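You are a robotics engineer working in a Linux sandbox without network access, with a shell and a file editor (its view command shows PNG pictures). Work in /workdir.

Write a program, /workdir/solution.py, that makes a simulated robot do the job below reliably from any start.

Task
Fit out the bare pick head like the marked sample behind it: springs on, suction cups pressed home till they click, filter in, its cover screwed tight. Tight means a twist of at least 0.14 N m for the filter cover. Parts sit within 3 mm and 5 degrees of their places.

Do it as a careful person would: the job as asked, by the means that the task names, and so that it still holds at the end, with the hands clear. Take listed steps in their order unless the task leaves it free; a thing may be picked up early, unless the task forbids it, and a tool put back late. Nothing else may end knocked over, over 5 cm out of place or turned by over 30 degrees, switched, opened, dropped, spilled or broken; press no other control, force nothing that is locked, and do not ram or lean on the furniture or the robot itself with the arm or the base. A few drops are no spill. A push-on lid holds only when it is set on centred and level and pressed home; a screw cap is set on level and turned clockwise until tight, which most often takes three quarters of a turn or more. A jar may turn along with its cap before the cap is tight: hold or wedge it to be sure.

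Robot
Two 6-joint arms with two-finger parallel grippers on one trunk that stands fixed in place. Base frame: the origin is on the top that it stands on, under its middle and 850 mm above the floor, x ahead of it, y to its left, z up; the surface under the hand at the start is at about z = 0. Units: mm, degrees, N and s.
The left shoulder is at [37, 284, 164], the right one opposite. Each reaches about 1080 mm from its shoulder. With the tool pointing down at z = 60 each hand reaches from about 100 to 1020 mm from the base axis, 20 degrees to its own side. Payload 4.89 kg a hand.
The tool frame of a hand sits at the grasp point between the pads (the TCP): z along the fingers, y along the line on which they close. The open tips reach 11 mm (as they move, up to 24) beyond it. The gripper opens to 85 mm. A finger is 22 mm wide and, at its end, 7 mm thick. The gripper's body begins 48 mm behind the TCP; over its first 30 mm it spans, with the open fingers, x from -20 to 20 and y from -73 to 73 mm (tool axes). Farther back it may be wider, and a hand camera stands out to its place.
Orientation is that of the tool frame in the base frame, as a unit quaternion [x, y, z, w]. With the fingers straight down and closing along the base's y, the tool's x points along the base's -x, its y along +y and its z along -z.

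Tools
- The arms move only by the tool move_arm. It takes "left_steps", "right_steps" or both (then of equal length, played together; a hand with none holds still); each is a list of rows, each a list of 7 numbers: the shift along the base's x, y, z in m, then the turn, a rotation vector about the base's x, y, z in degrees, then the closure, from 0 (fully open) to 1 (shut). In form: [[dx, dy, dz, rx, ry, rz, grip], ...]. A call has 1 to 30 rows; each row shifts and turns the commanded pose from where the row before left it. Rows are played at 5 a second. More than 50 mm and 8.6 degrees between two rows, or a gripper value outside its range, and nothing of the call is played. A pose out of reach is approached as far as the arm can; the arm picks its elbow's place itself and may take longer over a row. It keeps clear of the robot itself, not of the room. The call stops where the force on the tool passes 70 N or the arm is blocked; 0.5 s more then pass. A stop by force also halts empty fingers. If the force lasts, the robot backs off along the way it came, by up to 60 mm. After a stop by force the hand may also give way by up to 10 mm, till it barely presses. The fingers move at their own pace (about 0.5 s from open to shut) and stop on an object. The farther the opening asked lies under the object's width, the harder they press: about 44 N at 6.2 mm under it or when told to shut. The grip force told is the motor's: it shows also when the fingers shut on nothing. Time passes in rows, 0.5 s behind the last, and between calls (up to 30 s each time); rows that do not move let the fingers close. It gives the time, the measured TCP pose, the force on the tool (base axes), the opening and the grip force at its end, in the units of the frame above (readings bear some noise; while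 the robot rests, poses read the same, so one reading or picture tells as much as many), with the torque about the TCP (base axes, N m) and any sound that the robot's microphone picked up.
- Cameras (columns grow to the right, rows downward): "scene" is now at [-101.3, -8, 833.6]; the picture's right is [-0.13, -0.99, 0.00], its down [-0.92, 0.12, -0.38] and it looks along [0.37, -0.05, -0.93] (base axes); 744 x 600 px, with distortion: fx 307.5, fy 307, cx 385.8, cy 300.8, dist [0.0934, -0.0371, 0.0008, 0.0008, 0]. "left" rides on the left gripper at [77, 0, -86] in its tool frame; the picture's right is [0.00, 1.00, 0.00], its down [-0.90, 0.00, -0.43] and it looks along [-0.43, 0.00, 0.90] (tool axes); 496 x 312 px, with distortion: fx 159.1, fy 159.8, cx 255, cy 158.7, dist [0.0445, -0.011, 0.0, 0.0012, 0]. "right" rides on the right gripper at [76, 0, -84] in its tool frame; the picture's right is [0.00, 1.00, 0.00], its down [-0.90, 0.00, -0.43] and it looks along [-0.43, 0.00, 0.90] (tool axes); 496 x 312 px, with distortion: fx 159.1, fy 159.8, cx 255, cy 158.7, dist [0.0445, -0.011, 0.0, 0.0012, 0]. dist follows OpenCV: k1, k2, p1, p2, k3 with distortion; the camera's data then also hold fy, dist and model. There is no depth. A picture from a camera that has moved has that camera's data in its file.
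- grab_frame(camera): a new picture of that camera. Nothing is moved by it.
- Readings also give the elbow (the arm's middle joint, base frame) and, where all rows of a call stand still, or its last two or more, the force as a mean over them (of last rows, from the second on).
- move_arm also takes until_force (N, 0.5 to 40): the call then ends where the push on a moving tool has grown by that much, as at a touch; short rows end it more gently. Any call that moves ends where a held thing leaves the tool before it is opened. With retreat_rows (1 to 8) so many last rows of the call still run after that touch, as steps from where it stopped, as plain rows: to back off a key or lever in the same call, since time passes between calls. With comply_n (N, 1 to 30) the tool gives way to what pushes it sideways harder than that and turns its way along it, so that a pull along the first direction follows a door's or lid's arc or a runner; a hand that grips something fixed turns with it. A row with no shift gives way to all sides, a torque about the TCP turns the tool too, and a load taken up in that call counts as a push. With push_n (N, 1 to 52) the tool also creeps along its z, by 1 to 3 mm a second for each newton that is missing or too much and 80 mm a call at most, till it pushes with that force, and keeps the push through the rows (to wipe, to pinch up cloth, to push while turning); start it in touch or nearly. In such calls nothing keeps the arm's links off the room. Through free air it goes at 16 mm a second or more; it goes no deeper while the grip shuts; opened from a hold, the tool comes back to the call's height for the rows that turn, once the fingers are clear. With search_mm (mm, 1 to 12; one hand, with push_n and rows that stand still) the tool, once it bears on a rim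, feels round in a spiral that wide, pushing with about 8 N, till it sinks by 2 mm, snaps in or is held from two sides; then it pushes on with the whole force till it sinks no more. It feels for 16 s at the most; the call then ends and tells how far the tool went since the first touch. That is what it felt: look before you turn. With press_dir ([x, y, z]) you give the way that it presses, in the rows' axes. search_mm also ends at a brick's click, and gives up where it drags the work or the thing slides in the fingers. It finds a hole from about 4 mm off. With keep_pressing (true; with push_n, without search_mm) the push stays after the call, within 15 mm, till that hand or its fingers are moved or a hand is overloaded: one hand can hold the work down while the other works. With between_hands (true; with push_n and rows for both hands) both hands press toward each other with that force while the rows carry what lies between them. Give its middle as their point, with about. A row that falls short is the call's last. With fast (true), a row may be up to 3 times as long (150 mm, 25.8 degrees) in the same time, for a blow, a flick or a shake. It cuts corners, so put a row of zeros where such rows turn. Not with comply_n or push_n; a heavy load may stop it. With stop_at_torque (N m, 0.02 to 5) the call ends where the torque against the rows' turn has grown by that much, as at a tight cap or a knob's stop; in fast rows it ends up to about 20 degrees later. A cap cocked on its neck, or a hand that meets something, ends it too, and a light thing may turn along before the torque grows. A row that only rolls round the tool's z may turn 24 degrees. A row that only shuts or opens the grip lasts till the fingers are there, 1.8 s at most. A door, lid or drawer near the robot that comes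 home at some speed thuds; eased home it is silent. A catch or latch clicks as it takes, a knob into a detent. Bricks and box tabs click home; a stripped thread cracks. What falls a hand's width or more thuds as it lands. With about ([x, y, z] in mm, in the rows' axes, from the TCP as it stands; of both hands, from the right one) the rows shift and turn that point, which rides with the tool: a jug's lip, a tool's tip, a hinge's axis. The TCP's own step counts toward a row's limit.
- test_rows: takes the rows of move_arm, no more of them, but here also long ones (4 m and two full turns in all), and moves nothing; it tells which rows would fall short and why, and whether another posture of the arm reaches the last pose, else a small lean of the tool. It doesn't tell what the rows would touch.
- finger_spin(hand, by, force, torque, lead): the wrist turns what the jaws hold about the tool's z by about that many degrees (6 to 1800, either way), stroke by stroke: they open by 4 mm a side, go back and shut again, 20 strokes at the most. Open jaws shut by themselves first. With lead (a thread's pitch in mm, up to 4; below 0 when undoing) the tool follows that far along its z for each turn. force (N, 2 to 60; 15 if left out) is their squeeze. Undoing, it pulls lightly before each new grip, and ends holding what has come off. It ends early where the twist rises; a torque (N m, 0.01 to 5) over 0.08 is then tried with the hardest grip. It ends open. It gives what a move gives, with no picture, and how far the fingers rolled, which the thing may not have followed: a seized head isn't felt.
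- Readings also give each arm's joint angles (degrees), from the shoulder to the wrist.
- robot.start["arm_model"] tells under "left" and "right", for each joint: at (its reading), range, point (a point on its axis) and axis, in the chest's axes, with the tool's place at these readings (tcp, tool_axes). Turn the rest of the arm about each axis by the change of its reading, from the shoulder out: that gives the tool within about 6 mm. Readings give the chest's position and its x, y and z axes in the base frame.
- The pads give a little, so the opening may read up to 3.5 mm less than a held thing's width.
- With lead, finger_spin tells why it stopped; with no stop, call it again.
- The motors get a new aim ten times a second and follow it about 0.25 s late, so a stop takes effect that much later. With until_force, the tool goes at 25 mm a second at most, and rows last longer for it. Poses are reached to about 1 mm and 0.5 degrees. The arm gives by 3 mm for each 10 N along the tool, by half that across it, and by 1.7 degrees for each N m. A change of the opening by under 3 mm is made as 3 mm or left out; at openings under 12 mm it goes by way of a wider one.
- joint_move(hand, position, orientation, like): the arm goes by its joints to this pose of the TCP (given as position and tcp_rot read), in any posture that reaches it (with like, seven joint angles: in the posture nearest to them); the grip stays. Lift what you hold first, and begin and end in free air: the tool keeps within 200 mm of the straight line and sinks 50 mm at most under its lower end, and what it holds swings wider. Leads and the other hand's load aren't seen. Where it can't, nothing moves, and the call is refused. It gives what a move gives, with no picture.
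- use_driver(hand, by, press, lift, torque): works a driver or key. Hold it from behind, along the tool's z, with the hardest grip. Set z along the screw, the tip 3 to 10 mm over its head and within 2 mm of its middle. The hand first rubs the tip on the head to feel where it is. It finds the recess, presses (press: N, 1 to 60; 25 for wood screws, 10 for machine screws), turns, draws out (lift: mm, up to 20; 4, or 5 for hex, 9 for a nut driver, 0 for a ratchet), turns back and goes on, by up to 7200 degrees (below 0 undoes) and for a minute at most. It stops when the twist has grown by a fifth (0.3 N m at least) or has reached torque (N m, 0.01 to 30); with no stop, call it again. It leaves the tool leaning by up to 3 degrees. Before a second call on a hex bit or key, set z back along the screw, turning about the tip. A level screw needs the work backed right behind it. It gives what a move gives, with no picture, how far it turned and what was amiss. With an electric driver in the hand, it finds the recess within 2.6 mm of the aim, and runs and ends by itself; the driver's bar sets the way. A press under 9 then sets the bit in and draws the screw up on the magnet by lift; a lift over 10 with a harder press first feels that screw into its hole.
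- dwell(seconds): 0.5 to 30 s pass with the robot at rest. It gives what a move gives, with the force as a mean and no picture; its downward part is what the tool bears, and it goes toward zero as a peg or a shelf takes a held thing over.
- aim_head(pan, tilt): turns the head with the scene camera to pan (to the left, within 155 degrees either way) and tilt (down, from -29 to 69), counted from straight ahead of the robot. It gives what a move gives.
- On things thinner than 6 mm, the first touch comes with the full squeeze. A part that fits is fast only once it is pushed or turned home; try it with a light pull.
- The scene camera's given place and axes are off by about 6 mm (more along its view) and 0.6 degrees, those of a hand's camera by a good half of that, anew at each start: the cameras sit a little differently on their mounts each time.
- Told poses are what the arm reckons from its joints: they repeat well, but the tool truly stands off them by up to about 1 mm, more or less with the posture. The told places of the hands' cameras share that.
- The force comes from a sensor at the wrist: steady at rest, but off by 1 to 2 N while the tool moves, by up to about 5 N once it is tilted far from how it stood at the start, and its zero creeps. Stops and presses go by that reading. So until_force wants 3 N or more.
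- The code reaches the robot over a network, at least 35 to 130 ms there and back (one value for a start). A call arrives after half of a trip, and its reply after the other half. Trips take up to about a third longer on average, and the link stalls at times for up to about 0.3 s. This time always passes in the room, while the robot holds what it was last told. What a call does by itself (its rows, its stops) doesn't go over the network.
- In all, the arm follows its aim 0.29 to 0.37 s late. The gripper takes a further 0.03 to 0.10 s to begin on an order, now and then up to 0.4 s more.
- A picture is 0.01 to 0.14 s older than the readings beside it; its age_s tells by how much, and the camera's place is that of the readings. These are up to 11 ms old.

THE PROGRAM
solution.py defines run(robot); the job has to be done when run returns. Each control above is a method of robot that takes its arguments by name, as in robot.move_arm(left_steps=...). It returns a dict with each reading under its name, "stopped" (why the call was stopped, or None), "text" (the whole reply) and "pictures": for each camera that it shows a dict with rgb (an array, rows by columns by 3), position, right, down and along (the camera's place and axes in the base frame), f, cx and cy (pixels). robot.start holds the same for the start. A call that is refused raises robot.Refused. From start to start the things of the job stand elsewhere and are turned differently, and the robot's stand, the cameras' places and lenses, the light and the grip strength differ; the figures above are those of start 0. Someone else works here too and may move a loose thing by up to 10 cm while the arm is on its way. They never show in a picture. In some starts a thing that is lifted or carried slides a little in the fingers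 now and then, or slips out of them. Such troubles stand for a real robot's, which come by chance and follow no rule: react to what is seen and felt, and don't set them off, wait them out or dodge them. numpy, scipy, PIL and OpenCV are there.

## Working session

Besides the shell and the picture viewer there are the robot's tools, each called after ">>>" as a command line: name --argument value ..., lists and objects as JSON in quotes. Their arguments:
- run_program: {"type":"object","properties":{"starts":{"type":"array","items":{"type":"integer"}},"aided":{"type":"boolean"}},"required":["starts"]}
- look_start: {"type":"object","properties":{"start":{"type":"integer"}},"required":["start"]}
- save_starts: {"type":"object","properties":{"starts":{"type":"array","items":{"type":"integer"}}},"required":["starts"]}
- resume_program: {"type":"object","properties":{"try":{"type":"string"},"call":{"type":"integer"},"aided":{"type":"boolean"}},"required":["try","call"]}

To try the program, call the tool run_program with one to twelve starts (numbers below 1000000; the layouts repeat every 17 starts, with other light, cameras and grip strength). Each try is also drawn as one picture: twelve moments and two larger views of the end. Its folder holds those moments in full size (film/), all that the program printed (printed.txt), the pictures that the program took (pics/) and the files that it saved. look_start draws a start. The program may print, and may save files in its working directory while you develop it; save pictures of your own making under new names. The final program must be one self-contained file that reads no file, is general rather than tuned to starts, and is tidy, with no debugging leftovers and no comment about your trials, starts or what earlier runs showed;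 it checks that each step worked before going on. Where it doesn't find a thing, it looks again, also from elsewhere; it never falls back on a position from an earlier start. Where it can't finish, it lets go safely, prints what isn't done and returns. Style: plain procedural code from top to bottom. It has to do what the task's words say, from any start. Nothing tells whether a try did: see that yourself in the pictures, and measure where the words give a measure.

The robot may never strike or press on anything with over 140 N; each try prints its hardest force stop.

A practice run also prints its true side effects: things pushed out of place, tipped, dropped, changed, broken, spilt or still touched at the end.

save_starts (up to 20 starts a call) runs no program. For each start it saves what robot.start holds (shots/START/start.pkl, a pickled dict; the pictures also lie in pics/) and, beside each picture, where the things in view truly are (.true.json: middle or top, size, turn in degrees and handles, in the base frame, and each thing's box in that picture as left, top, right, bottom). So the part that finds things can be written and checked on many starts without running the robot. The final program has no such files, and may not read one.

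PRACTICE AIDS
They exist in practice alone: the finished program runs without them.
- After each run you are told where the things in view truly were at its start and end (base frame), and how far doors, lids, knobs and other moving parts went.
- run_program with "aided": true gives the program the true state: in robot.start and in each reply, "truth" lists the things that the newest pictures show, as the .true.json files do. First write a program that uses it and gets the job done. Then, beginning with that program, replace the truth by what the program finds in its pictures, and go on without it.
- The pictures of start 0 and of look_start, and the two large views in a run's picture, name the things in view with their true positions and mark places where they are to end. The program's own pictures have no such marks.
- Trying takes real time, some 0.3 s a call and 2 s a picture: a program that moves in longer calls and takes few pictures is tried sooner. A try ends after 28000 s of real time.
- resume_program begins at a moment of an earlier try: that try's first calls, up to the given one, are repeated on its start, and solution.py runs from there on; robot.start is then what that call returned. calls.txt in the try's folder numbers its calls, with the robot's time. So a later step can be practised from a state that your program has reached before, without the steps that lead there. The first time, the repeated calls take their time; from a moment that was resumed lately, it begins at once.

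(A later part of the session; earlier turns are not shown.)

>>> run_program --starts '[5]' --aided true

```text
start 5: the program ran to its end; ended at 808 s after 665 calls; force stops 0; side effects: none; picture: runs/014_start5/film.png
truly, at the start (base frame, mm): spindle spring middle [331.0, 257.0, 23.0], turned -96.0 degrees; spindle spring middle [309.0, 227.0, 23.0], turned -78.0 degrees; spindle spring middle [233.0, 150.0, 15.0], turned -71.0 degrees; filter cartridge middle [150.0, 7.0, 13.0], turned 173.0 degrees; suction cup middle [207.0, -198.0, 10.0], turned -53.0 degrees; suction cup middle [279.0, -241.0, 10.0], turned -82.0 degrees; suction cup middle [262.0, -163.0, 10.0], turned 55.0 degrees; filter cover middle [186.0, -121.0, 19.0], turned -106.0 degrees; main switch middle [528.0, -295.0, 66.0], turned to 90.0 degrees (shut 0.0, open 90.0); start button middle [462.0, -295.0, 62.0], slid to -0.0 (shut 0.0, open 4.0); speed dial middle [528.0, -375.0, 66.0], turned to 0.0 degrees (shut -60.0, open 60.0); stop button middle [462.0, -375.0, 62.0], slid to -0.0 (shut 0.0, open 4.0); tarnished contact middle [465.0, -125.0, 5.0], turned 80.0 degrees; yellow rework tray middle [450.0, -140.0, 14.0], turned -90.0 degrees; copper contact middle [675.0, -69.0, 7.0], turned -91.0 degrees; tarnished contact middle [438.0, -189.0, 5.0], turned 86.0 degrees
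truly, at the end (base frame, mm): spindle spring middle [275.0, 26.0, 43.0], turned -127.0 degrees; spindle spring middle [309.0, 227.0, 23.0], turned -78.0 degrees; spindle spring middle [275.0, 77.0, 43.0], turned -100.0 degrees; filter cartridge middle [150.0, 7.0, 13.0], turned 173.0 degrees; suction cup middle [207.0, -198.0, 10.0], turned -53.0 degrees; suction cup middle [279.0, -241.0, 10.0], turned -82.0 degrees; suction cup middle [262.0, -163.0, 10.0], turned 55.0 degrees; filter cover middle [186.0, -121.0, 19.0], turned -106.0 degrees; emergency stop middle [460.0, -560.0, 78.0], slid to 0.0 (shut 0.0, open 8.0); parts scale tare button middle [394.0, -995.0, 19.0], slid to -0.0 (shut 0.0, open 2.0)
truly, parts that move: main switch turns from 0 (shut) to 90 (open) degrees: 90 at the start, 90 to 90 on the way, 90 at the end; start button slides from 0 (shut) to 4 (open) mm: -0 at the start, -0 to -0 on the way, -0 at the end; speed dial turns from -60 (shut) to 60 (open) degrees: 0 at the start, 0 to 0 on the way, 0 at the end; stop button slides from 0 (shut) to 4 (open) mm: -0 at the start, -0 to -0 on the way, -0 at the end; emergency stop slides from 0 (shut) to 8 (open) mm: 0 at the start, 0 to 0 on the way, 0 at the end; zero button slides from 0 (shut) to 4 (open) mm: -0 at the start, -0 to -0 on the way, -0 at the end; direction switch turns from -45 (shut) to 45 (open) degrees: 45 at the start, 45 to 45 on the way, 45 at the end; hood lamp switch turns from 0 (shut) to 90 (open) degrees: 90 at the start, 90 to 90 on the way, 90 at the end
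no spring is to be seen; looking again
no spring is to be seen; looking again
no spring is to be seen; looking again
no spring is to be seen; looking again
no spring is to be seen; looking again
no spring is to be seen; looking again
no spring is to be seen; looking again
no spring is to be seen; looking again
no spring is to be seen; looking again
not done: the spring could not be fitted
```

```bash
cd /workdir && cat runs/014_start5/notes.txt | head -150 && wc -l src/*.py
```

```text
  #5-29 t26 calibrate left -> None [-0.3 -1.8 -5.3 -0.5 -0.   0.1] [275.3  -0.2  28.   90.  199.3  43.8]
  #46-70 t62 calibrate right -> None [ 0.3  0.7  5.6 -0.   0.2  0. ] [274.2   0.7  28.   90.  199.6  43.8]
 #5-85 t76 survey (110.0 300.0) [-400. -240.  -80.   80.  240.  400.] -> None board ([328.2 212.7   8. ] 84.0) spots [(150, 7, 332), (186, -119, 828), (205, -197, 432), (233, 150, 208), (261, -162, 392), (277, -240, 424), (310, 225, 184), (332, 257, 200), (323, 167, 0), (328, 212, 0)]
 #87-90 t90 inspect left [332.9 257.5   0. ] -> <None> 
 #90-93 t93 inspect left [310.4 226.    0. ] -> <None> 
 #93-96 t96 inspect left [233.5 150.9   0. ] -> <spring <spring [233.5 150.9  15. ] [0. 0. 1.]>> 
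 #96-106 t112 pick left <spring <spring [233.5 150.9  15. ] [0. 0. 1.]>> -> <spring [ 0.6  0.  25.1] 0.0> w 13.7 F 18 yaw -30 tilt 0
 #106-108 t114 carry left <spring [ 0.6  0.  25.1] 0.0> 48.0 -> ([274.5  78.2  68.1] yaw -60 tilt -0) w 13.7 F 18
     # 109 true in hand spr [-0.3  0.  24.6] tilt 0 model [ 0.6  0.  25.1]
 #108-111 t122 lower_onto left <spring [ 0.6  0.  25.1] 0.0> 78.0 -> True feet [np.float64(0.1)] share 0.16
 #114-117 t128 inspect left [150.4   7.5   0. ] -> <filter <filter [150.5   6.4  13. ] [0. 0. 1.]>> 
 #117-120 t133 inspect left [323.5 168.    0. ] -> <None> 
 #123-126 t148 inspect right [ 186.  -119.8    0. ] -> <cover <cover [ 185.3 -120.3   19. ] [0. 0. 1.]>> 
 #126-129 t151 inspect right [ 261.7 -162.2    0. ] -> <cup <cup [ 261.  -162.    10.5] [0. 0. 1.]>> 
 #129-132 t152 inspect right [ 277.9 -240.6    0. ] -> <cup <cup [ 277.9 -240.4   10.5] [0. 0. 1.]>> 
 #132-135 t154 inspect right [ 205.7 -197.9    0. ] -> <cup <cup [ 205.9 -198.    10.5] [0. 0. 1.]>> 
 #135-167 t187 survey (110.0 300.0) [-400. -240.  -80.   80.  240.  400.] -> None board ([328.2 212.7   8. ] 84.0) spots [(149, 8, 320), (185, -120, 808), (205, -197, 428), (261, -162, 396), (278, -240, 432), (310, 225, 168), (333, 257, 192), (323, 167, 0), (328, 212, 0)]
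 #167-170 t195 inspect left [333.2 257.7   0. ] -> <None> 
 #170-173 t197 inspect left [310.9 225.9   0. ] -> <None> 
 #173-176 t201 inspect left [150.    8.1   0. ] -> <filter <filter [150.6   6.9  13. ] [0. 0. 1.]>> 
 #176-179 t204 inspect left [323.5 168.    0. ] -> <None> 
 #181-184 t216 inspect right [ 185.7 -120.     0. ] -> <cover <cover [ 185.5 -120.2   19. ] [0. 0. 1.]>> 
 #184-187 t219 inspect right [ 261.8 -162.1    0. ] -> <cup <cup [ 261.  -161.9   10.5] [0. 0. 1.]>> 
 #187-190 t220 inspect right [ 205.8 -197.9    0. ] -> <cup <cup [ 206.2 -197.8   10.5] [0. 0. 1.]>> 
 #190-193 t223 inspect right [ 278.1 -240.7    0. ] -> <cup <cup [ 277.7 -240.7   10.5] [0. 0. 1.]>> 
 #193-225 t257 survey (110.0 300.0) [-400. -240.  -80.   80.  240.  400.] -> None board ([328.2 212.7   8. ] 84.0) spots [(149, 8, 324), (186, -119, 852), (205, -198, 444), (261, -162, 396), (277, -240, 420), (309, 225, 184), (333, 257, 176), (323, 167, 0), (328, 212, 0)]
 #225-228 t266 inspect left [310. 226.   0.] -> <None> 
 #228-231 t268 inspect left [333.7 257.7   0. ] -> <None> 
 #231-234 t272 inspect left [149.9   8.1   0. ] -> <filter <filter [150.5   6.8  13. ] [0. 0. 1.]>> 
 #234-237 t275 inspect left [323.5 168.    0. ] -> <None> 
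 #239-242 t287 inspect right [ 186.2 -119.6    0. ] -> <cover <cover [ 185.5 -120.4   19. ] [0. 0. 1.]>> 
 #242-245 t290 inspect right [ 261.7 -162.3    0. ] -> <cup <cup [ 261.2 -162.    10.5] [0. 0. 1.]>> 
 #245-248 t292 inspect right [ 277.9 -240.7    0. ] -> <cup <cup [ 277.8 -240.5   10.5] [0. 0. 1.]>> 
 #248-251 t294 inspect right [ 205.3 -198.1    0. ] -> <cup <cup [ 205.8 -198.1   10.5] [0. 0. 1.]>> 
 #251-283 t325 survey (110.0 300.0) [-400. -240.  -80.   80.  240.  400.] -> None board ([328.2 212.7   8. ] 84.0) spots [(149, 8, 320), (185, -119, 808), (205, -197, 424), (261, -162, 416), (277, -240, 436), (310, 225, 184), (333, 257, 192), (323, 167, 0), (328, 212, 0)]
 #283-286 t335 inspect left [333.2 257.7   0. ] -> <spring <spring [331.8 257.3  23. ] [0. 0. 1.]>> 
 #286-293 t348 pick left <spring <spring [331.8 257.3  23. ] [0. 0. 1.]>> -> <spring [-0.1  0.  24.1] 0.0> w 13.7 F 17 yaw -30 tilt -0
 #293-295 t351 carry left <spring [-0.1  0.  24.1] 0.0> 48.0 -> ([274.1  26.8  67.1] yaw -60 tilt -0) w 13.7 F 17
     # 296 true in hand spr [ 0.2  0.  24.5] tilt 0 model [-0.1  0.  24.1]
 #295-304 t364 lower_onto left <spring [-0.1  0.  24.1] 0.0> 26.0 -> True feet [np.float64(0.1)] share 1.00
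 #307-310 t370 inspect left [310.4 226.    0. ] -> <None> 
 #310-313 t374 inspect left [149.9   8.    0. ] -> <filter <filter [150.5   6.7  13. ] [0. 0. 1.]>> 
 #313-316 t378 inspect left [323.5 168.    0. ] -> <None> 
 #319-322 t393 inspect right [ 185.8 -119.6    0. ] -> <cover <cover [ 185.3 -120.    19. ] [0. 0. 1.]>> 
 #322-325 t395 inspect right [ 261.1 -162.3    0. ] -> <cup <cup [ 260.8 -162.    10.5] [0. 0. 1.]>> 
 #325-328 t397 inspect right [ 205.5 -197.6    0. ] -> <cup <cup [ 205.8 -198.    10.5] [0. 0. 1.]>> 
 #328-331 t399 inspect right [ 277.6 -240.5    0. ] -> <cup <cup [ 277.8 -240.6   10.5] [0. 0. 1.]>> 
 #331-363 t431 survey (110.0 300.0) [-400. -240.  -80.   80.  240.  400.] -> None board ([328.2 212.7   8. ] 84.0) spots [(150, 7, 316), (185, -119, 828), (205, -197, 428), (261, -162, 384), (277, -240, 424), (310, 225, 184), (398, -159, 68), (323, 167, 0), (328, 212, 0), (332, 257, 0)]
 #363-366 t440 inspect left [310.4 226.    0. ] -> <None> 
 #366-369 t444 inspect left [150.4   7.4   0. ] -> <filter <filter [150.6   7.   13. ] [0. 0. 1.]>> 
 #369-372 t447 inspect left [323.5 168.    0. ] -> <None> 
 #372-375 t449 inspect left [332.9 257.5   0. ] -> <None> 
 #377-380 t460 inspect right [ 398.2 -159.3    0. ] -> <None> 
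 #380-383 t463 inspect right [ 186.  -119.4    0. ] -> <cover <cover [ 185.5 -120.3   19. ] [0. 0. 1.]>> 
 #383-386 t465 inspect right [ 261.6 -162.     0. ] -> <cup <cup [ 260.9 -161.9   10.5] [0. 0. 1.]>> 
 #386-389 t467 inspect right [ 277.9 -240.6    0. ] -> <cup <cup [ 277.7 -240.7   10.5] [0. 0. 1.]>> 
 #389-392 t469 inspect right [ 205.5 -197.5    0. ] -> <cup <cup [ 205.9 -198.    10.5] [0. 0. 1.]>> 
 #392-424 t504 survey (110.0 300.0) [-400. -240.  -80.   80.  240.  400.] -> None board ([328.2 212.7   8. ] 84.0) spots [(150, 7, 344), (185, -119, 840), (205, -197, 432), (261, -162, 392), (277, -240, 424), (310, 225, 184), (399, -157, 88), (323, 167, 0), (328, 212, 0), (332, 257, 0)]
 #424-427 t513 inspect left [310.4 226.    0. ] -> <None> 
 #427-430 t516 inspect left [150.1   7.6   0. ] -> <filter <filter [150.4   6.9  13. ] [0. 0. 1.]>> 
 #432-435 t529 inspect right [ 399.2 -157.3    0. ] -> <None> 
 #437-440 t539 inspect left [323.5 168.    0. ] -> <None> 
 #440-443 t541 inspect left [332.9 257.5   0. ] -> <None> 
 #445-448 t552 inspect right [ 185.8 -119.6    0. ] -> <cover <cover [ 185.2 -120.3   19. ] [0. 0. 1.]>> 
 #448-451 t554 inspect right [ 261.7 -162.2    0. ] -> <cup <cup [ 260.9 -162.1   10.5] [0. 0. 1.]>> 
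 #451-454 t556 inspect right [ 277.9 -240.6    0. ] -> <cup <cup [ 277.7 -240.6   10.5] [0. 0. 1.]>> 
 #454-457 t558 inspect right [ 205.7 -197.9    0. ] -> <cup <cup [ 205.9 -197.9   10.5] [0. 0. 1.]>> 
 #457-489 t589 survey (110.0 300.0) [-400. -240.  -80.   80.  240.  400.] -> None board ([328.2 212.7   8. ] 84.0) spots [(150, 8, 312), (186, -119, 836), (205, -198, 440), (261, -162, 396), (277, -240, 424), (310, 225, 176), (323, 167, 0), (328, 212, 0), (332, 257, 0)]
 #489-492 t599 inspect left [310.6 225.7   0. ] -> <None> 
 #492-495 t602 inspect left [150.2   8.1   0. ] -> <filter <filter [150.5   7.2  13. ] [0. 0. 1.]>> 
 #495-498 t606 inspect left [323.5 168.    0. ] -> <None> 
 #498-501 t608 inspect left [332.9 257.5   0. ] -> <None> 
 #503-506 t619 inspect right [ 186.1 -119.9    0. ] -> <cover <cover [ 185.5 -120.    19. ] [0. 0. 1.]>> 
 #506-509 t621 inspect right [ 261.8 -162.1    0. ] -> <cup <cup [ 261.2 -161.9   10.5] [0. 0. 1.]>> 
 #509-512 t623 inspect right [ 277.9 -240.6    0. ] -> <cup <cup [ 277.7 -240.5   10.5] [0. 0. 1.]>> 
 #512-515 t625 inspect right [ 205.5 -198.1    0. ] -> <cup <cup [ 205.7 -197.9   10.5] [0. 0. 1.]>> 
 #515-547 t659 survey (110.0 300.0) [-400. -240.  -80.   80.  240.  400.] -> None board ([328.2 212.7   8. ] 84.0) spots [(149, 7, 336), (185, -119, 828), (205, -197, 432), (261, -162, 416), (277, -240, 424), (310, 225, 184), (323, 167, 0), (328, 212, 0), (332, 257, 0)]
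 #547-550 t668 inspect left [310.4 226.    0. ] -> <None> 
 #550-553 t671 inspect left [149.9   7.7   0. ] -> <filter <filter [150.5   7.1  13. ] [0. 0. 1.]>> 
 #553-556 t675 inspect left [323.5 168.    0. ] -> <None> 
 #556-559 t677 inspect left [332.9 257.5   0. ] -> <None> 
 #561-564 t688 inspect right [ 186.  -119.4    0. ] -> <cover <cover [ 185.3 -120.1   19. ] [0. 0. 1.]>> 
 #564-567 t690 inspect right [ 261.7 -162.4    0. ] -> <cup <cup [ 260.9 -162.    10.5] [0. 0. 1.]>> 
 #567-570 t692 inspect right [ 277.9 -240.6    0. ] -> <cup <cup [ 277.8 -240.5   10.5] [0. 0. 1.]>> 
 #570-573 t694 inspect right [ 205.6 -197.7    0. ] -> <cup <cup [ 205.8 -198.    10.5] [0. 0. 1.]>> 
 #573-605 t728 survey (110.0 300.0) [-400. -240.  -80.   80.  240.  400.] -> None board ([328.2 212.7   8. ] 84.0) spots [(150, 7, 312), (185, -119, 816), (205, -198, 444), (261, -162, 396), (277, -240, 424), (310, 225, 180), (323, 167, 0), (328, 212, 0), (332, 257, 0)]
 #605-608 t737 inspect left [310.5 225.9   0. ] -> <None> 
 #608-611 t740 inspect left [150.2   8.    0. ] -> <filter <filter [150.7   6.9  13. ] [0. 0. 1.]>> 
 #611-614 t744 inspect left [323.5 168.    0. ] -> <None> 
 #614-617 t746 inspect left [332.9 257.5   0. ] -> <None> 
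 #619-622 t758 inspect right [ 185.9 -119.8    0. ] -> <cover <cover [ 185.4 -120.2   19. ] [0. 0. 1.]>> 
 #622-625 t760 inspect right [ 261.9 -162.1    0. ] -> <cup <cup [ 261.2 -162.2   10.5] [0. 0. 1.]>> 
 #625-628 t762 inspect right [ 277.9 -240.6    0. ] -> <cup <cup [ 277.8 -240.5   10.5] [0. 0. 1.]>> 
 #628-631 t764 inspect right [ 205.4 -198.1    0. ] -> <cup <cup [ 205.7 -197.9   10.5] [0. 0. 1.]>> 
 #631-663 t797 survey (110.0 300.0) [-400. -240.  -80.   80.  240.  400.] -> None board ([328.2 212.7   8. ] 84.0) spots [(150, 7, 304), (185, -119, 836), (205, -198, 432), (261, -162, 392), (277, -240, 424), (310, 225, 184), (323, 167, 0), (328, 212, 0), (332, 257, 0)]
   43 src/a_top.py
  201 src/b_motion.py
  141 src/c_camera.py
  145 src/d_bench.py
   84 src/dev_collect.py
   55 src/e_parts.py
   94 src/f_plan.py
  290 src/g_job.py
   67 src/z_dev.py
 1120 total
```

```bash
cd /workdir && cat src/a_top.py src/b_motion.py
```

```text
"""Fit out the bare pick head: three springs, three suction cups, the filter and its cover.

Lengths are in mm, angles in degrees and forces in N, all in the robot's base frame.
"""
from types import SimpleNamespace

import cv2
import numpy as np
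from scipy import ndimage
from scipy.optimize import least_squares
from scipy.spatial.transform import Rotation

HANDS = ("left", "right")
SIDE = {"left": 1, "right": -1}
UP = np.array([0.0, 0.0, 1.0])
FULL_OPENING = 85.2
TRAVEL_HEIGHT = 150.0
CELL = 2.0
CAMERA = np.array([77.0, 0.0, -85.0])
CAMERA_AXES = np.array([[0.0, 1.0, 0.0], [-0.9, 0.0, -0.43], [-0.43, 0.0, 0.9]])

BLOCK_LENGTH, BLOCK_WIDTH, BLOCK_TOP = 200.0, 44.0, 28.0
PLATE_LENGTH, PLATE_WIDTH = 250.0, 62.0
BOARD_LENGTH, BOARD_WIDTH, BOARD_TOP = 140.0, 50.0, 8.0
PEGS = (-45.0, 0.0, 45.0)
SPINDLES, BOSS = (78.0, 26.0, -26.0), -78.0

# A part's size, the openings to go round it and to hold it, how far under its top it is held, and the
# heights of its foot over the block where it meets its pin and where it is home.
KINDS = {
    "spring": SimpleNamespace(length=30.0, width=13.7, wide=26.0, shut=10.0, hold=7.0, meets=40.0, home=0.0),
    "cup": SimpleNamespace(length=21.0, width=17.5, wide=30.0, shut=10.0, hold=7.0, meets=40.0, home=31.0),
    "filter": SimpleNamespace(length=26.0, width=18.0, wide=30.0, shut=14.0, hold=8.0, meets=22.0, home=7.0),
    "cover": SimpleNamespace(length=38.0, width=33.0, wide=46.0, shut=26.0, hold=10.0, meets=33.0, home=5.0),
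}


class Trouble(Exception):
    """A step could not be done."""


class Mishap(Exception):
    """A part is not where it should be; a new look at the bench may mend that."""


# ---------------------------------------------------------------- the arms

def wrap(angle):
    return (angle + 180.0) % 360.0 - 180.0


def heading(angle):
    return np.array([np.cos(np.radians(angle)), np.sin(np.radians(angle)), 0.0])


def tool_axes(yaw, tilt=0.0):
    """Tool frame with a level closing line; a positive tilt raises the camera's side."""
    return Rotation.from_euler("ZY", [yaw, tilt + 180.0], degrees=True).as_matrix()


def yaw_and_tilt(axes):
    yaw = np.degrees(np.arctan2(-axes[0, 1], axes[1, 1]))
    return yaw, np.degrees(np.arctan2(-axes[:, 2] @ heading(yaw), -axes[2, 2]))


def pose(job, hand):
    return (np.array(job.reading[hand + "_position"], float),
            Rotation.from_quat(job.reading[hand + "_tcp_rot"]).as_matrix())


def tip_reach(opening):
    """How far the finger tips stand beyond the tool's centre point."""
    return float(np.interp(opening, [0, 18, 35, 55, 70, 85], [24.0, 24.2, 23.2, 19.9, 16.2, 10.8]))


def posture(job, hand, place, axes):
    """The arm's joint centres for a tool pose, or None where the joints do not allow it."""
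    base, forward = job.bases[hand], axes[:, 2]
    wrist = place - 242.0 * forward
    reach = np.hypot(*(wrist - base)[:2])
    if reach < 145.0:
        return None
    swing = np.degrees(np.arctan2(*(wrist - base)[1::-1]) + SIDE[hand] * np.arcsin(134.0 / reach))
    ahead, across = heading(swing), heading(swing + 90.0)
    link = np.cross(forward, across)
    if np.linalg.norm(link) < 0.3:
        return None
    link /= np.linalg.norm(link)
    out, rise = (wrist - 100.0 * link - base) @ ahead, (wrist - 100.0 * link - base)[2]
    span = np.hypot(out, rise)
    roll = np.degrees(np.arctan2(axes[:, 1] @ link, -axes[:, 0] @ link))
    if not 158.0 < span < 800.0 or abs(roll) > 171.0 or abs(swing) > 165.0:
        return None
    lift = np.arctan2(rise, out) + np.arccos((425.0 ** 2 + span ** 2 - 392.0 ** 2) / (850.0 * span))
    elbow = base + 425.0 * (np.cos(lift) * ahead + np.sin(lift) * UP)
    return SimpleNamespace(swing=swing, inward=-SIDE[hand] * across, elbow=elbow, wrist=wrist,
                           bend=wrist - 100.0 * link, forearm_end=base + out * ahead + rise * UP)


def line_gap(points, start, end):
    along = np.clip((points - start) @ (end - start) / ((end - start) @ (end - start)), 0.0, 1.0)
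    return np.linalg.norm(points - start - along[:, None] * (end - start), axis=1)


def hand_boxes(opening):
    """Boxes (low corner, high corner) round the hand's +y half, in the tool frame."""
    tip, half = tip_reach(opening), opening / 2.0
    return np.array([[[-11, half, tip - 20], [11, half + 7.5, tip]],
                     [[-11, half, tip - 38], [11, half + 14, tip - 20]],
                     [[-16, half, tip - 52], [16, half + 26, tip - 36]],
                     [[-20, 0, -100], [20, min(half + 48, 73), tip - 52]],
                     [[-40, 0, -290], [40, 42, -72]],
                     [[30, 0, -125], [100, 24, -68]]], float)


def body_gap(job, hand, place, axes, opening):
    """Rough distance from the hand and wrist to the robot's own base, upper arms and mast."""
    arm = posture(job, hand, place, axes)
    if arm is None:
        return -np.inf
    wide = min(opening / 2.0 + 48.0, 73.0) - 20.0
    balls = np.array([[0, opening / 2, 5, 14], [0, -opening / 2, 5, 14], [0, wide, -60, 22], [0, -wide, -60, 22],
                      [0, 0, -95, 42], [0, 0, -145, 42], [0, 0, -195, 42], [0, 0, -242, 50], [77, 0, -90, 22]])
    centres = np.vstack([place + balls[:, :3] @ axes.T, arm.bend])
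    radii = np.append(balls[:, 3], 50.0)
    base, other = job.bases[hand], job.bases[HANDS[hand == "left"]]
    inward = posture(job, HANDS[hand == "left"], *pose(job, HANDS[hand == "left"]))
    rods = [(base * [1, 1, 0], base, 70.0), (base, base + 145.0 * arm.inward, 62.0),
            (base + 138.0 * arm.inward, arm.elbow + 138.0 * arm.inward, 54.0),
            (other * [1, 1, 0], other, 70.0), (np.zeros(3), 130.0 * UP, 62.0), (np.zeros(3), 800.0 * UP, 40.0)]
    if inward is not None:
        rods += [(other, other + 145.0 * inward.inward, 62.0),
                 (other + 138.0 * inward.inward, inward.elbow + 138.0 * inward.inward, 54.0)]
    return min((line_gap(centres, start, end) - radii - radius).min() for start, end, radius in rods)


def route(job, hand, start, goal, height=TRAVEL_HEIGHT):
    """Poses from start to goal: up, round the arm's base with the tool upright, and down."""
    base, ends = job.bases[hand], []
    for place, axes in (start, goal):
        arm = posture(job, hand, place, axes)
        bearing = np.degrees(np.arctan2(*(place - base)[1::-1]))
        swing = bearing if arm is None else arm.swing
        yaw, tilt = yaw_and_tilt(axes)
        ends.append(np.array([np.hypot(*(place - base)[:2]), bearing, place[2], swing + wrap(yaw - swing), tilt]))
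    first, last = ends
    raised = [np.r_[end[:2], max(end[2], height), end[3:]] for end in ends]
    keys = [first, *raised, last]
    if abs(last[3] - first[3]) > 20.0 or abs(last[1] - first[1]) > 20.0:
        keys[2:2] = [np.r_[max(end[0], 300.0), end[1:4], 0.0] for end in raised]
    poses = []
    for here, there in zip(keys, keys[1:]):
        change = there - here
        length = np.linalg.norm([change[0], np.radians(change[1]) * max(here[0], there[0]), change[2]])
        if length < 0.01 and np.hypot(*change[3:]) < 0.01:
            continue
        count = int(max(length / 45.0, np.hypot(*change[3:]) / 7.5)) + 1
        for key in np.linspace(here, there, count + 1)[1:]:
            poses.append((base * [1, 1, 0] + key[0] * heading(key[1]) + key[2] * UP, tool_axes(*key[3:])))
    return poses or [goal]


def closure(opening):
    return float(np.clip(1.0 - opening / FULL_OPENING, 0.0, 1.0))


def rows_through(start, poses, opening):
    rows = []
    for (place, axes), (next_place, next_axes) in zip([start] + poses, poses):
        turn = Rotation.from_matrix(next_axes @ axes.T).as_rotvec(degrees=True)
        rows.append([*((next_place - place) / 1000.0).tolist(), *turn.tolist(), closure(opening)])
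    return rows


def passable(job, hand, poses, opening):
    """Whether the arm can follow these poses from where it is."""
    if any(posture(job, hand, *each) is None for each in poses[len(poses) // 2:]):
        return False
    few = [poses[i] for i in np.unique(np.linspace(0, len(poses) - 1, 30).round().astype(int))]
    try:
        reply = job.robot.test_rows(**{hand + "_steps": rows_through(pose(job, hand), few, opening)})
    except job.robot.Refused:
        return False
    return "fall short" not in reply["text"]


def note(job, reply):
    job.reading = reply
    job.heard += [line for line in reply["text"].splitlines() if line.startswith("heard")]


def play(job, hand, rows, **options):
    """Play rows; tells whether they were stopped."""
    for first in range(0, len(rows), 30):
        note(job, job.robot.move_arm(**{hand + "_steps": rows[first:first + 30]}, **options))
        if job.reading["stopped"]:
            return True
    return False


def follow(job, hand, poses, opening):
    stopped = play(job, hand, rows_through(pose(job, hand), poses, opening))
    if stopped or np.linalg.norm(pose(job, hand)[0] - poses[-1][0]) > 4.0:
        raise Trouble(f"the {hand} hand did not get where it was sent")


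def travel(job, hand, goal, opening, height=TRAVEL_HEIGHT, then=()):
    """Go to a pose if the arm can get there and on through the poses in `then`."""
    poses = route(job, hand, pose(job, hand), goal, height)
    if not passable(job, hand, poses + list(then), opening):
        return False
    follow(job, hand, poses, opening)
    return True


def shift(job, hand, offset, opening, stride=20.0, **options):
    count = int(np.linalg.norm(offset) / stride) + 1
    row = [*(np.asarray(offset, float) / count / 1000.0).tolist(), 0.0, 0.0, 0.0, closure(opening)]
    return play(job, hand, [row] * count, **options)


def set_fingers(job, hand, opening):
    shift(job, hand, np.zeros(3), opening)
    return job.reading[hand + "_grip_width"]


def settle(job, hand, place, opening, within=0.3):
    """Work off the joints' friction until the tool stands over the place."""
    for gain in (1.0, 0.7, 0.7, 0.5, 0.5, 0.5, 0.5):
        error = place - pose(job, hand)[0]
        if np.hypot(*error[:2]) < within and abs(error[2]) < 1.0:
            break
        shift(job, hand, gain * error, opening)


def park(job, hand):
    """Take a hand up and out to its own side, clear of the other arm and of the head camera's view."""
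    goal = job.bases[hand] * [1, 1, 0] + 380.0 * heading(70.0 * SIDE[hand]) + 330.0 * UP
    if np.linalg.norm(pose(job, hand)[0] - goal) < 10.0:
        return
    for height in (330.0, TRAVEL_HEIGHT, 230.0):
        if travel(job, hand, (goal, tool_axes(70.0 * SIDE[hand])), FULL_OPENING, height):
            return
    raise Trouble(f"the {hand} hand cannot be taken out of the way")
```

```bash
cd /workdir && cat src/g_job.py src/f_plan.py
```

```text
# ---------------------------------------------------------------- getting to know the bench

def work_with(job, hand):
    park(job, HANDS[hand == "left"])
    job.active = hand


def locate_head(job):
    for x, y in ((230.0, 80.0), (230.0, 280.0), (230.0, -120.0), (330.0, 180.0), (330.0, -20.0), (230.0, 480.0), (230.0, -320.0)):
        hand = HANDS[y < 0.0]
        work_with(job, hand)
        axes = tool_axes(-20.0 * SIDE[hand])
        if travel(job, hand, (np.array([x, y, 330.0]) - axes @ CAMERA, axes), FULL_OPENING):
            job.head = find_head(look(job, hand))
            if job.head is not None:
                return
    raise Trouble("the bare pick head is nowhere to be seen")


def calibrate(job, hand):
    """Find how the hand's camera really sits, from pictures of the block taken with the hand turned many ways."""
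    shots, turns = [], []
    for turn, along, height in ((-125, 0, 84), (-80, -25, 84), (-40, 30, 84), (0, -55, 84), (0, 0, 132),
                                (0, 55, 84), (40, -30, 84), (80, 25, 84), (125, 0, 84)):
        goal = on_head(job.head, along, 0.0, height), tool_axes(wrap(2.0 * job.head[3] - 180.0) / 2.0 + turn)
        if body_gap(job, hand, *goal, FULL_OPENING) > 0.0 and travel(job, hand, goal, FULL_OPENING, 110.0):
            shots.append(look(job, hand))
            turns.append(turn)
    if len(shots) < 4 or np.ptp(turns) < 75:
        return
    head, mount, share = fit_head(shots, job.head, [10, 10, 0, 5, 0.5, 0.5], [4, 4, 6, 0.5, 0.5, 0.5], (12, 6, 3, 1.5, 1.5))
    if share > 0.7:
        job.mounts[hand], job.blocks[hand] = mount, head
        job.head = head


def survey(job, rows, columns):
    """Picture the bench round the head from above and map it."""
    places = [np.array([x, job.head[1] + y, 0.0]) for y in columns for x in rows]
    shots = []
    for hand in (job.active, HANDS[job.active == "left"], job.active):
        other = HANDS[hand == "left"]
        mine = [place for place in places if (place[1] > 0.0) == (hand == "left") or job.tried[other] > (other in job.blocks)]
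        if not mine and job.tried[hand]:
            continue
        work_with(job, hand)
        if not job.tried[hand]:
            job.tried[hand] = True
            calibrate(job, hand)
        for place in sorted(mine, key=lambda each: SIDE[hand] * each[1]) if hand in job.blocks else ():
            shots.append(look_down_on(job, hand, place, [(286.0, 0.0), (286.0, 25.0)], FULL_OPENING, yaw=0.0))
            places = [each for each in places if each is not place]
    shots = [shot for shot in shots if shot is not None]
    if not shots:
        raise Trouble("the bench cannot be surveyed")
    map_bench(job, shots)


def inspect(job, hand, place):
    """Look at a spot from straight above, renew the spots round it, and give the one there, with its part."""
    for _ in range(3):
        shot = look_down_on(job, hand, place, [(190.0, 0.0), (165.0, 25.0), (200.0, 25.0), (165.0, 42.0), (215.0, 0.0), (240.0, 25.0)], 30.0)
        if shot is None:
            return None
        renew_spots(job, shot, place)
        spot = min(job.spots, key=lambda each: distance(each.place, place), default=None)
        if spot is None or distance(spot.place, place) > 14.0:
            return SimpleNamespace(part=None)
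        spot.part = find_standing(job, shot, spot.place) or find_lying(job, shot, spot)
        spot.kind = spot.part.kind if spot.part else "other"
        place = spot.place = spot.part.middle * [1, 1, 0] if spot.part else spot.place
        if distance(place, shot.origin) < 3.0:
            break
    return spot


def renew_spots(job, shot, place):
    grid = level_grid(place[:2] - 72.0, place[:2] + 72.0, CELL, BOARD_TOP + 8.0)
    taken, blue = taken_cells(job, [shot], grid)
    fresh = spots_in(job, grid, taken & in_view(shot, project(shot, grid)) & ~job.large[cells_of(job, grid)], blue)
    fresh = [spot for spot in fresh if distance(spot.place, place) < 42.0]
    for spot in fresh:
        spot.kind = next((old.kind for old in job.spots if distance(old.place, spot.place) < 6.0), None)
    job.spots = fresh + [old for old in job.spots if distance(old.place, place) > 34.0
                         and all(distance(old.place, spot.place) > 10.0 for spot in fresh)]


def likeliest_spot(job, name, passed):
    """The spot most likely to hold a part of this kind, or None."""
    def doubt(spot):
        area = max(len(spot.cells) * CELL ** 2, 40.0)
        usual = {"spring": 210.0, "cup": 430.0, "filter": 330.0, "cover": 900.0}[name]
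        return (abs(np.log(area / usual)) + 2.0 * (spot.blue != (name == "cup")) - 3.0 * (spot.kind == name)
                + (0.7 if name == "spring" else -0.7) * (not on_board(job, spot.place, 4.0)))
    return min((spot for spot in job.spots if spot.kind in (None, name)
                and all(distance(spot.place, place) > 6.0 for place in passed)), key=doubt, default=None)


# ---------------------------------------------------------------- handling the parts

def holds(job, hand, held):
    kind = KINDS[held.kind]
    return kind.shut + 1.5 < job.reading[hand + "_grip_width"] < kind.width + 2.5


def let_go(job, hand, opening, rise=60.0):
    set_fingers(job, hand, opening)
    shift(job, hand, 12.0 * UP, opening, 4.0)
    shift(job, hand, (rise - 12.0) * UP, opening)


def still_there(job, shot, part):
    line = part.middle + np.multiply.outer(np.linspace(-0.3, 0.3, 7) * KINDS[part.kind].length, part.axis)
    return (sample(standing_out(job, shot), project(shot, line)) > 1.0).mean() > 0.6


def pick(job, hand, spot, options):
    """Take the part at the spot by the first of the grasps that the arm can reach; gives it as held, or None."""
    part, kind = spot.part, KINDS[spot.kind]
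    for cost, (place, axes), held in options[:12]:
        lowest = (hand_points(kind.wide) @ axes.T)[:, 2].min()
        hover = place * [1, 1, 0] + max(place[2] + 45.0, 55.0 - lowest) * UP
        if travel(job, hand, (hover, axes), kind.wide, then=[(place, axes)]):
            break
    else:
        return None
    if not still_there(job, look(job, hand), part):
        spot.kind = None
        raise Mishap(f"the {part.kind} is no longer where it was")
    settle(job, hand, hover, kind.wide, 0.6)
    blocked = shift(job, hand, place - hover, kind.wide, 3.0, until_force=5.0)
    if blocked and pose(job, hand)[0][2] > place[2] + 2.5:
        shift(job, hand, hover - pose(job, hand)[0], kind.wide, 10.0)
        raise Mishap(f"the fingers met something on the way to the {part.kind}")
    set_fingers(job, hand, kind.shut)
    held.middle = (part.middle - pose(job, hand)[0]) @ pose(job, hand)[1] * [1, 0, 1]
    if not holds(job, hand, held):
        let_go(job, hand, kind.wide)
        raise Mishap(f"the fingers did not get hold of the {part.kind}")
    job.spots.remove(spot)
    shift(job, hand, 14.0 * UP, kind.shut, 5.0)
    shift(job, hand, hover - pose(job, hand)[0], kind.shut)
    return held


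def seat_of(head, name, station, height=None):
    """Where the middle of a part is when its foot is home, or at the given height over the block."""
    kind = KINDS[name]
    return on_head(head, station, 0.0, (kind.home if height is None else height) + kind.length / 2)


def carry(job, hand, held, options, rise):
    """Bring the held part over the first of the poses that the arm can reach, and give that pose."""
    for cost, (place, axes) in options[:10]:
        if travel(job, hand, (place + rise * UP, axes), KINDS[held.kind].shut, then=[(place, axes)]):
            if not holds(job, hand, held):
                raise Mishap(f"the {held.kind} slipped out of the fingers")
            return place, axes
    return None


def sight_head(job, hand):
    """The block as this hand sees it from where it is."""
    head, _, share = fit_head([look(job, hand)], job.blocks[hand], [1.5, 1.5, 0, 0.5, 0, 0], np.zeros(6), (3, 1.5, 1.5))
    job.share = share
    return head if share > 0.5 else job.blocks[hand]


def lower_onto(job, hand, held, station):
    """Lower the held part over its pin, feeling round for it where the part comes down on the pin's end."""
    kind, head = KINDS[held.kind], sight_head(job, hand)
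    tries = [np.zeros(3)] + [radius * heading(turn) for radius, count in ((1.4, 6), (2.8, 12)) for turn in np.arange(count) * 360.0 / count]
    for offset in tries:
        place = seat_of(head, held.kind, station, kind.meets + 3.0) + offset - pose(job, hand)[1] @ held.middle
        settle(job, hand, place, kind.shut)
        shift(job, hand, (kind.home - kind.meets - 7.0) * UP, kind.shut, 1.5, until_force=4.0)
        if not holds(job, hand, held):
            raise Mishap(f"the {held.kind} slipped out of the fingers")
        foot = kind.meets + 3.0 + pose(job, hand)[0][2] - place[2]
        job.feet.append(round(foot, 1))
        if foot < kind.home + min((kind.meets - kind.home) / 2, 7.0):
            return True
        shift(job, hand, (place[2] - pose(job, hand)[0][2]) * UP, kind.shut, 5.0)
    return False


def press_home(job, hand):
    """Press the held cup down until it clicks."""
    for force in (15.0, 20.0):
        if not any("snap" in sound or "click" in sound for sound in job.heard):
            play(job, hand, [[0.0] * 6 + [closure(KINDS["cup"].shut)]] * 10, push_n=force, press_dir=[0.0, 0.0, -1.0])
    return any("snap" in sound or "click" in sound for sound in job.heard)


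def fetch(job, name, station):
    """Find a part of this kind and take it; gives the hand and the held part."""
    passed = []
    while True:
        spot = likeliest_spot(job, name, passed)
        if spot is None:
            raise Mishap(f"no {name} is to be seen")
        place = spot.place
        for hand in sorted(job.blocks, key=lambda each: distance(place, job.bases[each])):
            work_with(job, hand)
            spot = inspect(job, hand, place)
            if spot is None:
                continue
            if spot.part is None or spot.part.kind != name:
                break
            room, ways, options = room_heights(job, spot, station), {}, []
            for cost, grasp, held in grasps(job, hand, spot.part, spot):
                key = round(held.lean), *np.round(held.middle)
                if key not in ways:
                    ways[key] = settings(job, hand, held, seat_of(job.head, name, station), 0.0, room)
                if ways[key]:
                    options.append((cost + ways[key][0][0], grasp, held))
            held = pick(job, hand, spot, sorted(options, key=lambda option: option[0]))
            if held:
                return hand, held
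        passed.append(place)


def fit(job, name, station):
    kind = KINDS[name]
    for attempt in range(6):
        try:
            hand, held = fetch(job, name, station)
            options = settings(job, hand, held, seat_of(job.head, name, station), 0.0, room_heights(job, None, station))
            if carry(job, hand, held, options, kind.meets - kind.home + 8.0) is None:
                raise Trouble(f"the {name} cannot be brought to the head")
            job.heard = []
            if not lower_onto(job, hand, held, station):
                raise Trouble(f"the {name} does not go on")
            if name == "cup" and not press_home(job, hand):
                raise Trouble("a cup does not click")
            let_go(job, hand, kind.wide)
            return
        except Mishap as mishap:
            print(f"{mishap}; looking again")
            survey(job, (110.0, 300.0), np.arange(-400.0, 401.0, 160.0))
    raise Trouble(f"the {name} could not be fitted")


def screw_cover(job):
    hand, kind = job.active, KINDS["cover"]
    held = SimpleNamespace(kind="cover", middle=(tip_reach(kind.width) + 19.0 - 17.0) * UP, lean=0.0)
    yaw = wrap(2.0 * job.head[3] - 180.0) / 2.0
    options = sorted((abs(wrap(turn + yaw - yaw_and_tilt(pose(job, hand)[1])[0])), turn + yaw) for turn in (90.0 + 25.0, -90.0 + 25.0))
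    for _, yaw in options:
        axes = tool_axes(yaw)
        place = seat_of(job.head, "cover", BOSS) - axes @ held.middle
        if travel(job, hand, (place + 45.0 * UP, axes), kind.wide, 120.0, then=[(place, axes), (place, tool_axes(yaw - 50.0))]):
            break
    else:
        raise Trouble("the cover cannot be reached")
    place = seat_of(sight_head(job, hand), "cover", BOSS) - axes @ held.middle
    settle(job, hand, place + 25.0 * UP, kind.wide)
    shift(job, hand, -25.0 * UP, kind.wide, 3.0, until_force=5.0)
    for _ in range(4):
        note(job, job.robot.finger_spin(hand=hand, by=600.0, force=20.0, torque=0.2, lead=1.5))
        if "twist" in (job.reading["stopped"] or ""):
            break
    set_fingers(job, hand, 0.0)
    idle = job.reading[hand + "_moment"][2]
    for _ in range(15):
        play(job, hand, [[0.0] * 5 + [-2.0, 1.0]])
        if job.reading[hand + "_moment"][2] - idle > 0.33:
            break
    job.twist = job.reading[hand + "_moment"][2] - idle
    let_go(job, hand, kind.wide)


def run(robot):
    job = SimpleNamespace(robot=robot, reading=robot.start, heard=[], active="left", board=None, spots=[], feet=[],
                          mounts={hand: np.zeros(6) for hand in HANDS}, blocks={}, tried=dict.fromkeys(HANDS, False),
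                          bases={hand: np.add(robot.start["arm_model"][hand]["point"][0], robot.start["chest position"]) for hand in HANDS})
    try:
        locate_head(job)
        job.grid = level_grid([0.0, 0.0], [CELL, CELL], CELL, 0.0)
        job.large = np.zeros((2, 2), bool)
        survey(job, (110.0, 300.0), np.arange(-400.0, 401.0, 160.0))
        for name, stations in (("spring", SPINDLES), ("cup", SPINDLES), ("filter", [BOSS]), ("cover", [BOSS])):
            for station in stations:
                fit(job, name, station)
        screw_cover(job)
    except Trouble as trouble:
        print("not done:", trouble)
    park(job, job.active)


# ---------------------------------------------------------------- choosing poses

def hand_points(opening):
    """Points all over the hand, in the tool frame."""
    points = []
    for (low, high), step in zip(hand_boxes(opening), (3.5, 5.0, 6.0, 10.0, 14.0, 10.0)):
        box = np.stack(np.meshgrid(*(np.linspace(a, b, int((b - a) / step) + 2) for a, b in zip(low, high))), axis=-1).reshape(-1, 3)
        points.append(box[((box == low) | (box == high)).any(1)])
    return np.vstack(points + [each * [1, -1, 1] for each in points])


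def pose_cost(job, hand, place, axes, opening, room, points):
    """How much a pose crowds the things on the bench and the robot itself; infinite where it would touch them."""
    arm = posture(job, hand, place, axes)
    if arm is None or min(arm.wrist[2], arm.bend[2]) < 110.0:
        return np.inf
    placed = place + points @ axes.T
    cells, clear = cells_of(job, placed), placed[:, 2] - np.where(points[:, 2] < -10.0, 6.0, 0.5)
    cost = sum(weight for heights, weight in zip(room, (np.inf, 30.0, 10.0, 4.0)) if (clear < heights[cells]).any())
    if np.isinf(cost):
        return cost
    gap = body_gap(job, hand, place, axes, opening)
    return np.inf if gap < -5.0 else cost + max(22.0 - gap, 0.0) + abs(wrap(yaw_and_tilt(axes)[0] - arm.swing)) / 25.0


def look_down_on(job, hand, place, stances, opening, yaw=None):
    """A picture from straight over a place, with the first (camera height, tilt) that the arm can take; or None."""
    points, room = hand_points(opening), room_heights(job)
    yaw = yaw_and_tilt(pose(job, hand)[1])[0] if yaw is None else yaw
    for height, tilt in stances:
        options = []
        for turn in np.arange(-180.0, 180.0, 20.0):
            axes = tool_axes(yaw + turn, tilt)
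            goal = place * [1, 1, 0] + height * UP - axes @ (CAMERA + job.mounts[hand][:3] @ CAMERA_AXES)
            options.append((pose_cost(job, hand, goal, axes, opening, room, points) + abs(turn) / 10.0, goal, axes))
        for cost, goal, axes in sorted(options, key=lambda option: option[0])[:3]:
            if np.isfinite(cost) and travel(job, hand, (goal, axes), opening):
                return look(job, hand)
    return None


def grasp_place(part, axes, floor):
    """Where the tool's centre goes for the pads to hold the part well and still clear the floor."""
    kind = KINDS[part.kind]
    tip = tip_reach(kind.width)
    pad = level_grid([-11.0, tip - 30.0], [11.0, tip], 1.0, 0.0).reshape(-1, 3)[:, [0, 2, 1]] @ axes.T
    if abs(part.axis[2]) > 0.5:
        place = part.middle + (kind.length / 2 - kind.hold) * UP - (tip - 8.0) * axes[:, 2]
        return place + max(floor + 3.0 - place[2] - pad[:, 2].min(), 0.0) * UP
    height = max(floor + 1.5, part.middle[2] - 9.0) - pad[:, 2].min()
    touching = pad[np.abs(pad[:, 2] + height - part.middle[2]) < 1.0].mean(0)
    return (part.middle + 0.12 * kind.length * part.axis - touching) * [1, 1, 0] + height * UP


def in_hand(part, place, axes):
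    """The part as the closed fingers hold it: its middle in the tool frame, and its lean against the tool."""
    yaw, tilt = yaw_and_tilt(axes)
    lean = np.degrees(np.arctan2(part.axis @ heading(yaw), part.axis[2]))
    return SimpleNamespace(kind=part.kind, middle=(part.middle - place) @ axes * [1, 0, 1], lean=wrap(lean - tilt))


def grasps(job, hand, part, spot):
    """Ways to take the part, as (cost, pose, held part), cheapest first."""
    kind, room, options = KINDS[part.kind], room_heights(job, but_spot=spot), []
    points = hand_points(kind.wide)
    for axis in (part.axis, -part.axis)[:1 + (part.kind in ("spring", "filter") and abs(part.axis[2]) < 0.5)]:
        turned = SimpleNamespace(kind=part.kind, middle=part.middle, axis=axis)
        if abs(axis[2]) > 0.5:
            yaws, tilts = np.arange(0.0, 360.0, 15.0), (0, 12, -12, 22, -22, 32, 45, 60, 68)
        else:
            yaws, tilts = np.degrees(np.arctan2(axis[1], axis[0])) + np.array([0.0, 180.0]), range(-25, 71, 5)
        for yaw in yaws:
            for tilt in tilts:
                axes = tool_axes(yaw, tilt)
                place = grasp_place(turned, axes, support(job, part.middle))
                cost = pose_cost(job, hand, place, axes, kind.wide, room, points) + 0.8 * abs(tilt)
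                if np.isfinite(cost):
                    options.append((cost, (place, axes), in_hand(turned, place, axes)))
    return sorted(options, key=lambda option: option[0])


def settings(job, hand, held, middle, lean, room):
    """Poses that bring the held part's middle to a place with the given lean, as (cost, pose), cheapest first."""
    tilt, opening, options = wrap(lean - held.lean), KINDS[held.kind].wide, []
    points = hand_points(opening)
    for yaw in np.arange(0.0, 360.0, 15.0) if -60.0 < tilt < 81.0 else ():
        axes = tool_axes(yaw, tilt)
        place = middle - axes @ held.middle
        cost = pose_cost(job, hand, place, axes, opening, room, points) + 0.8 * abs(tilt)
        if np.isfinite(cost):
            options.append((cost, (place, axes)))
    return sorted(options, key=lambda option: option[0])
```

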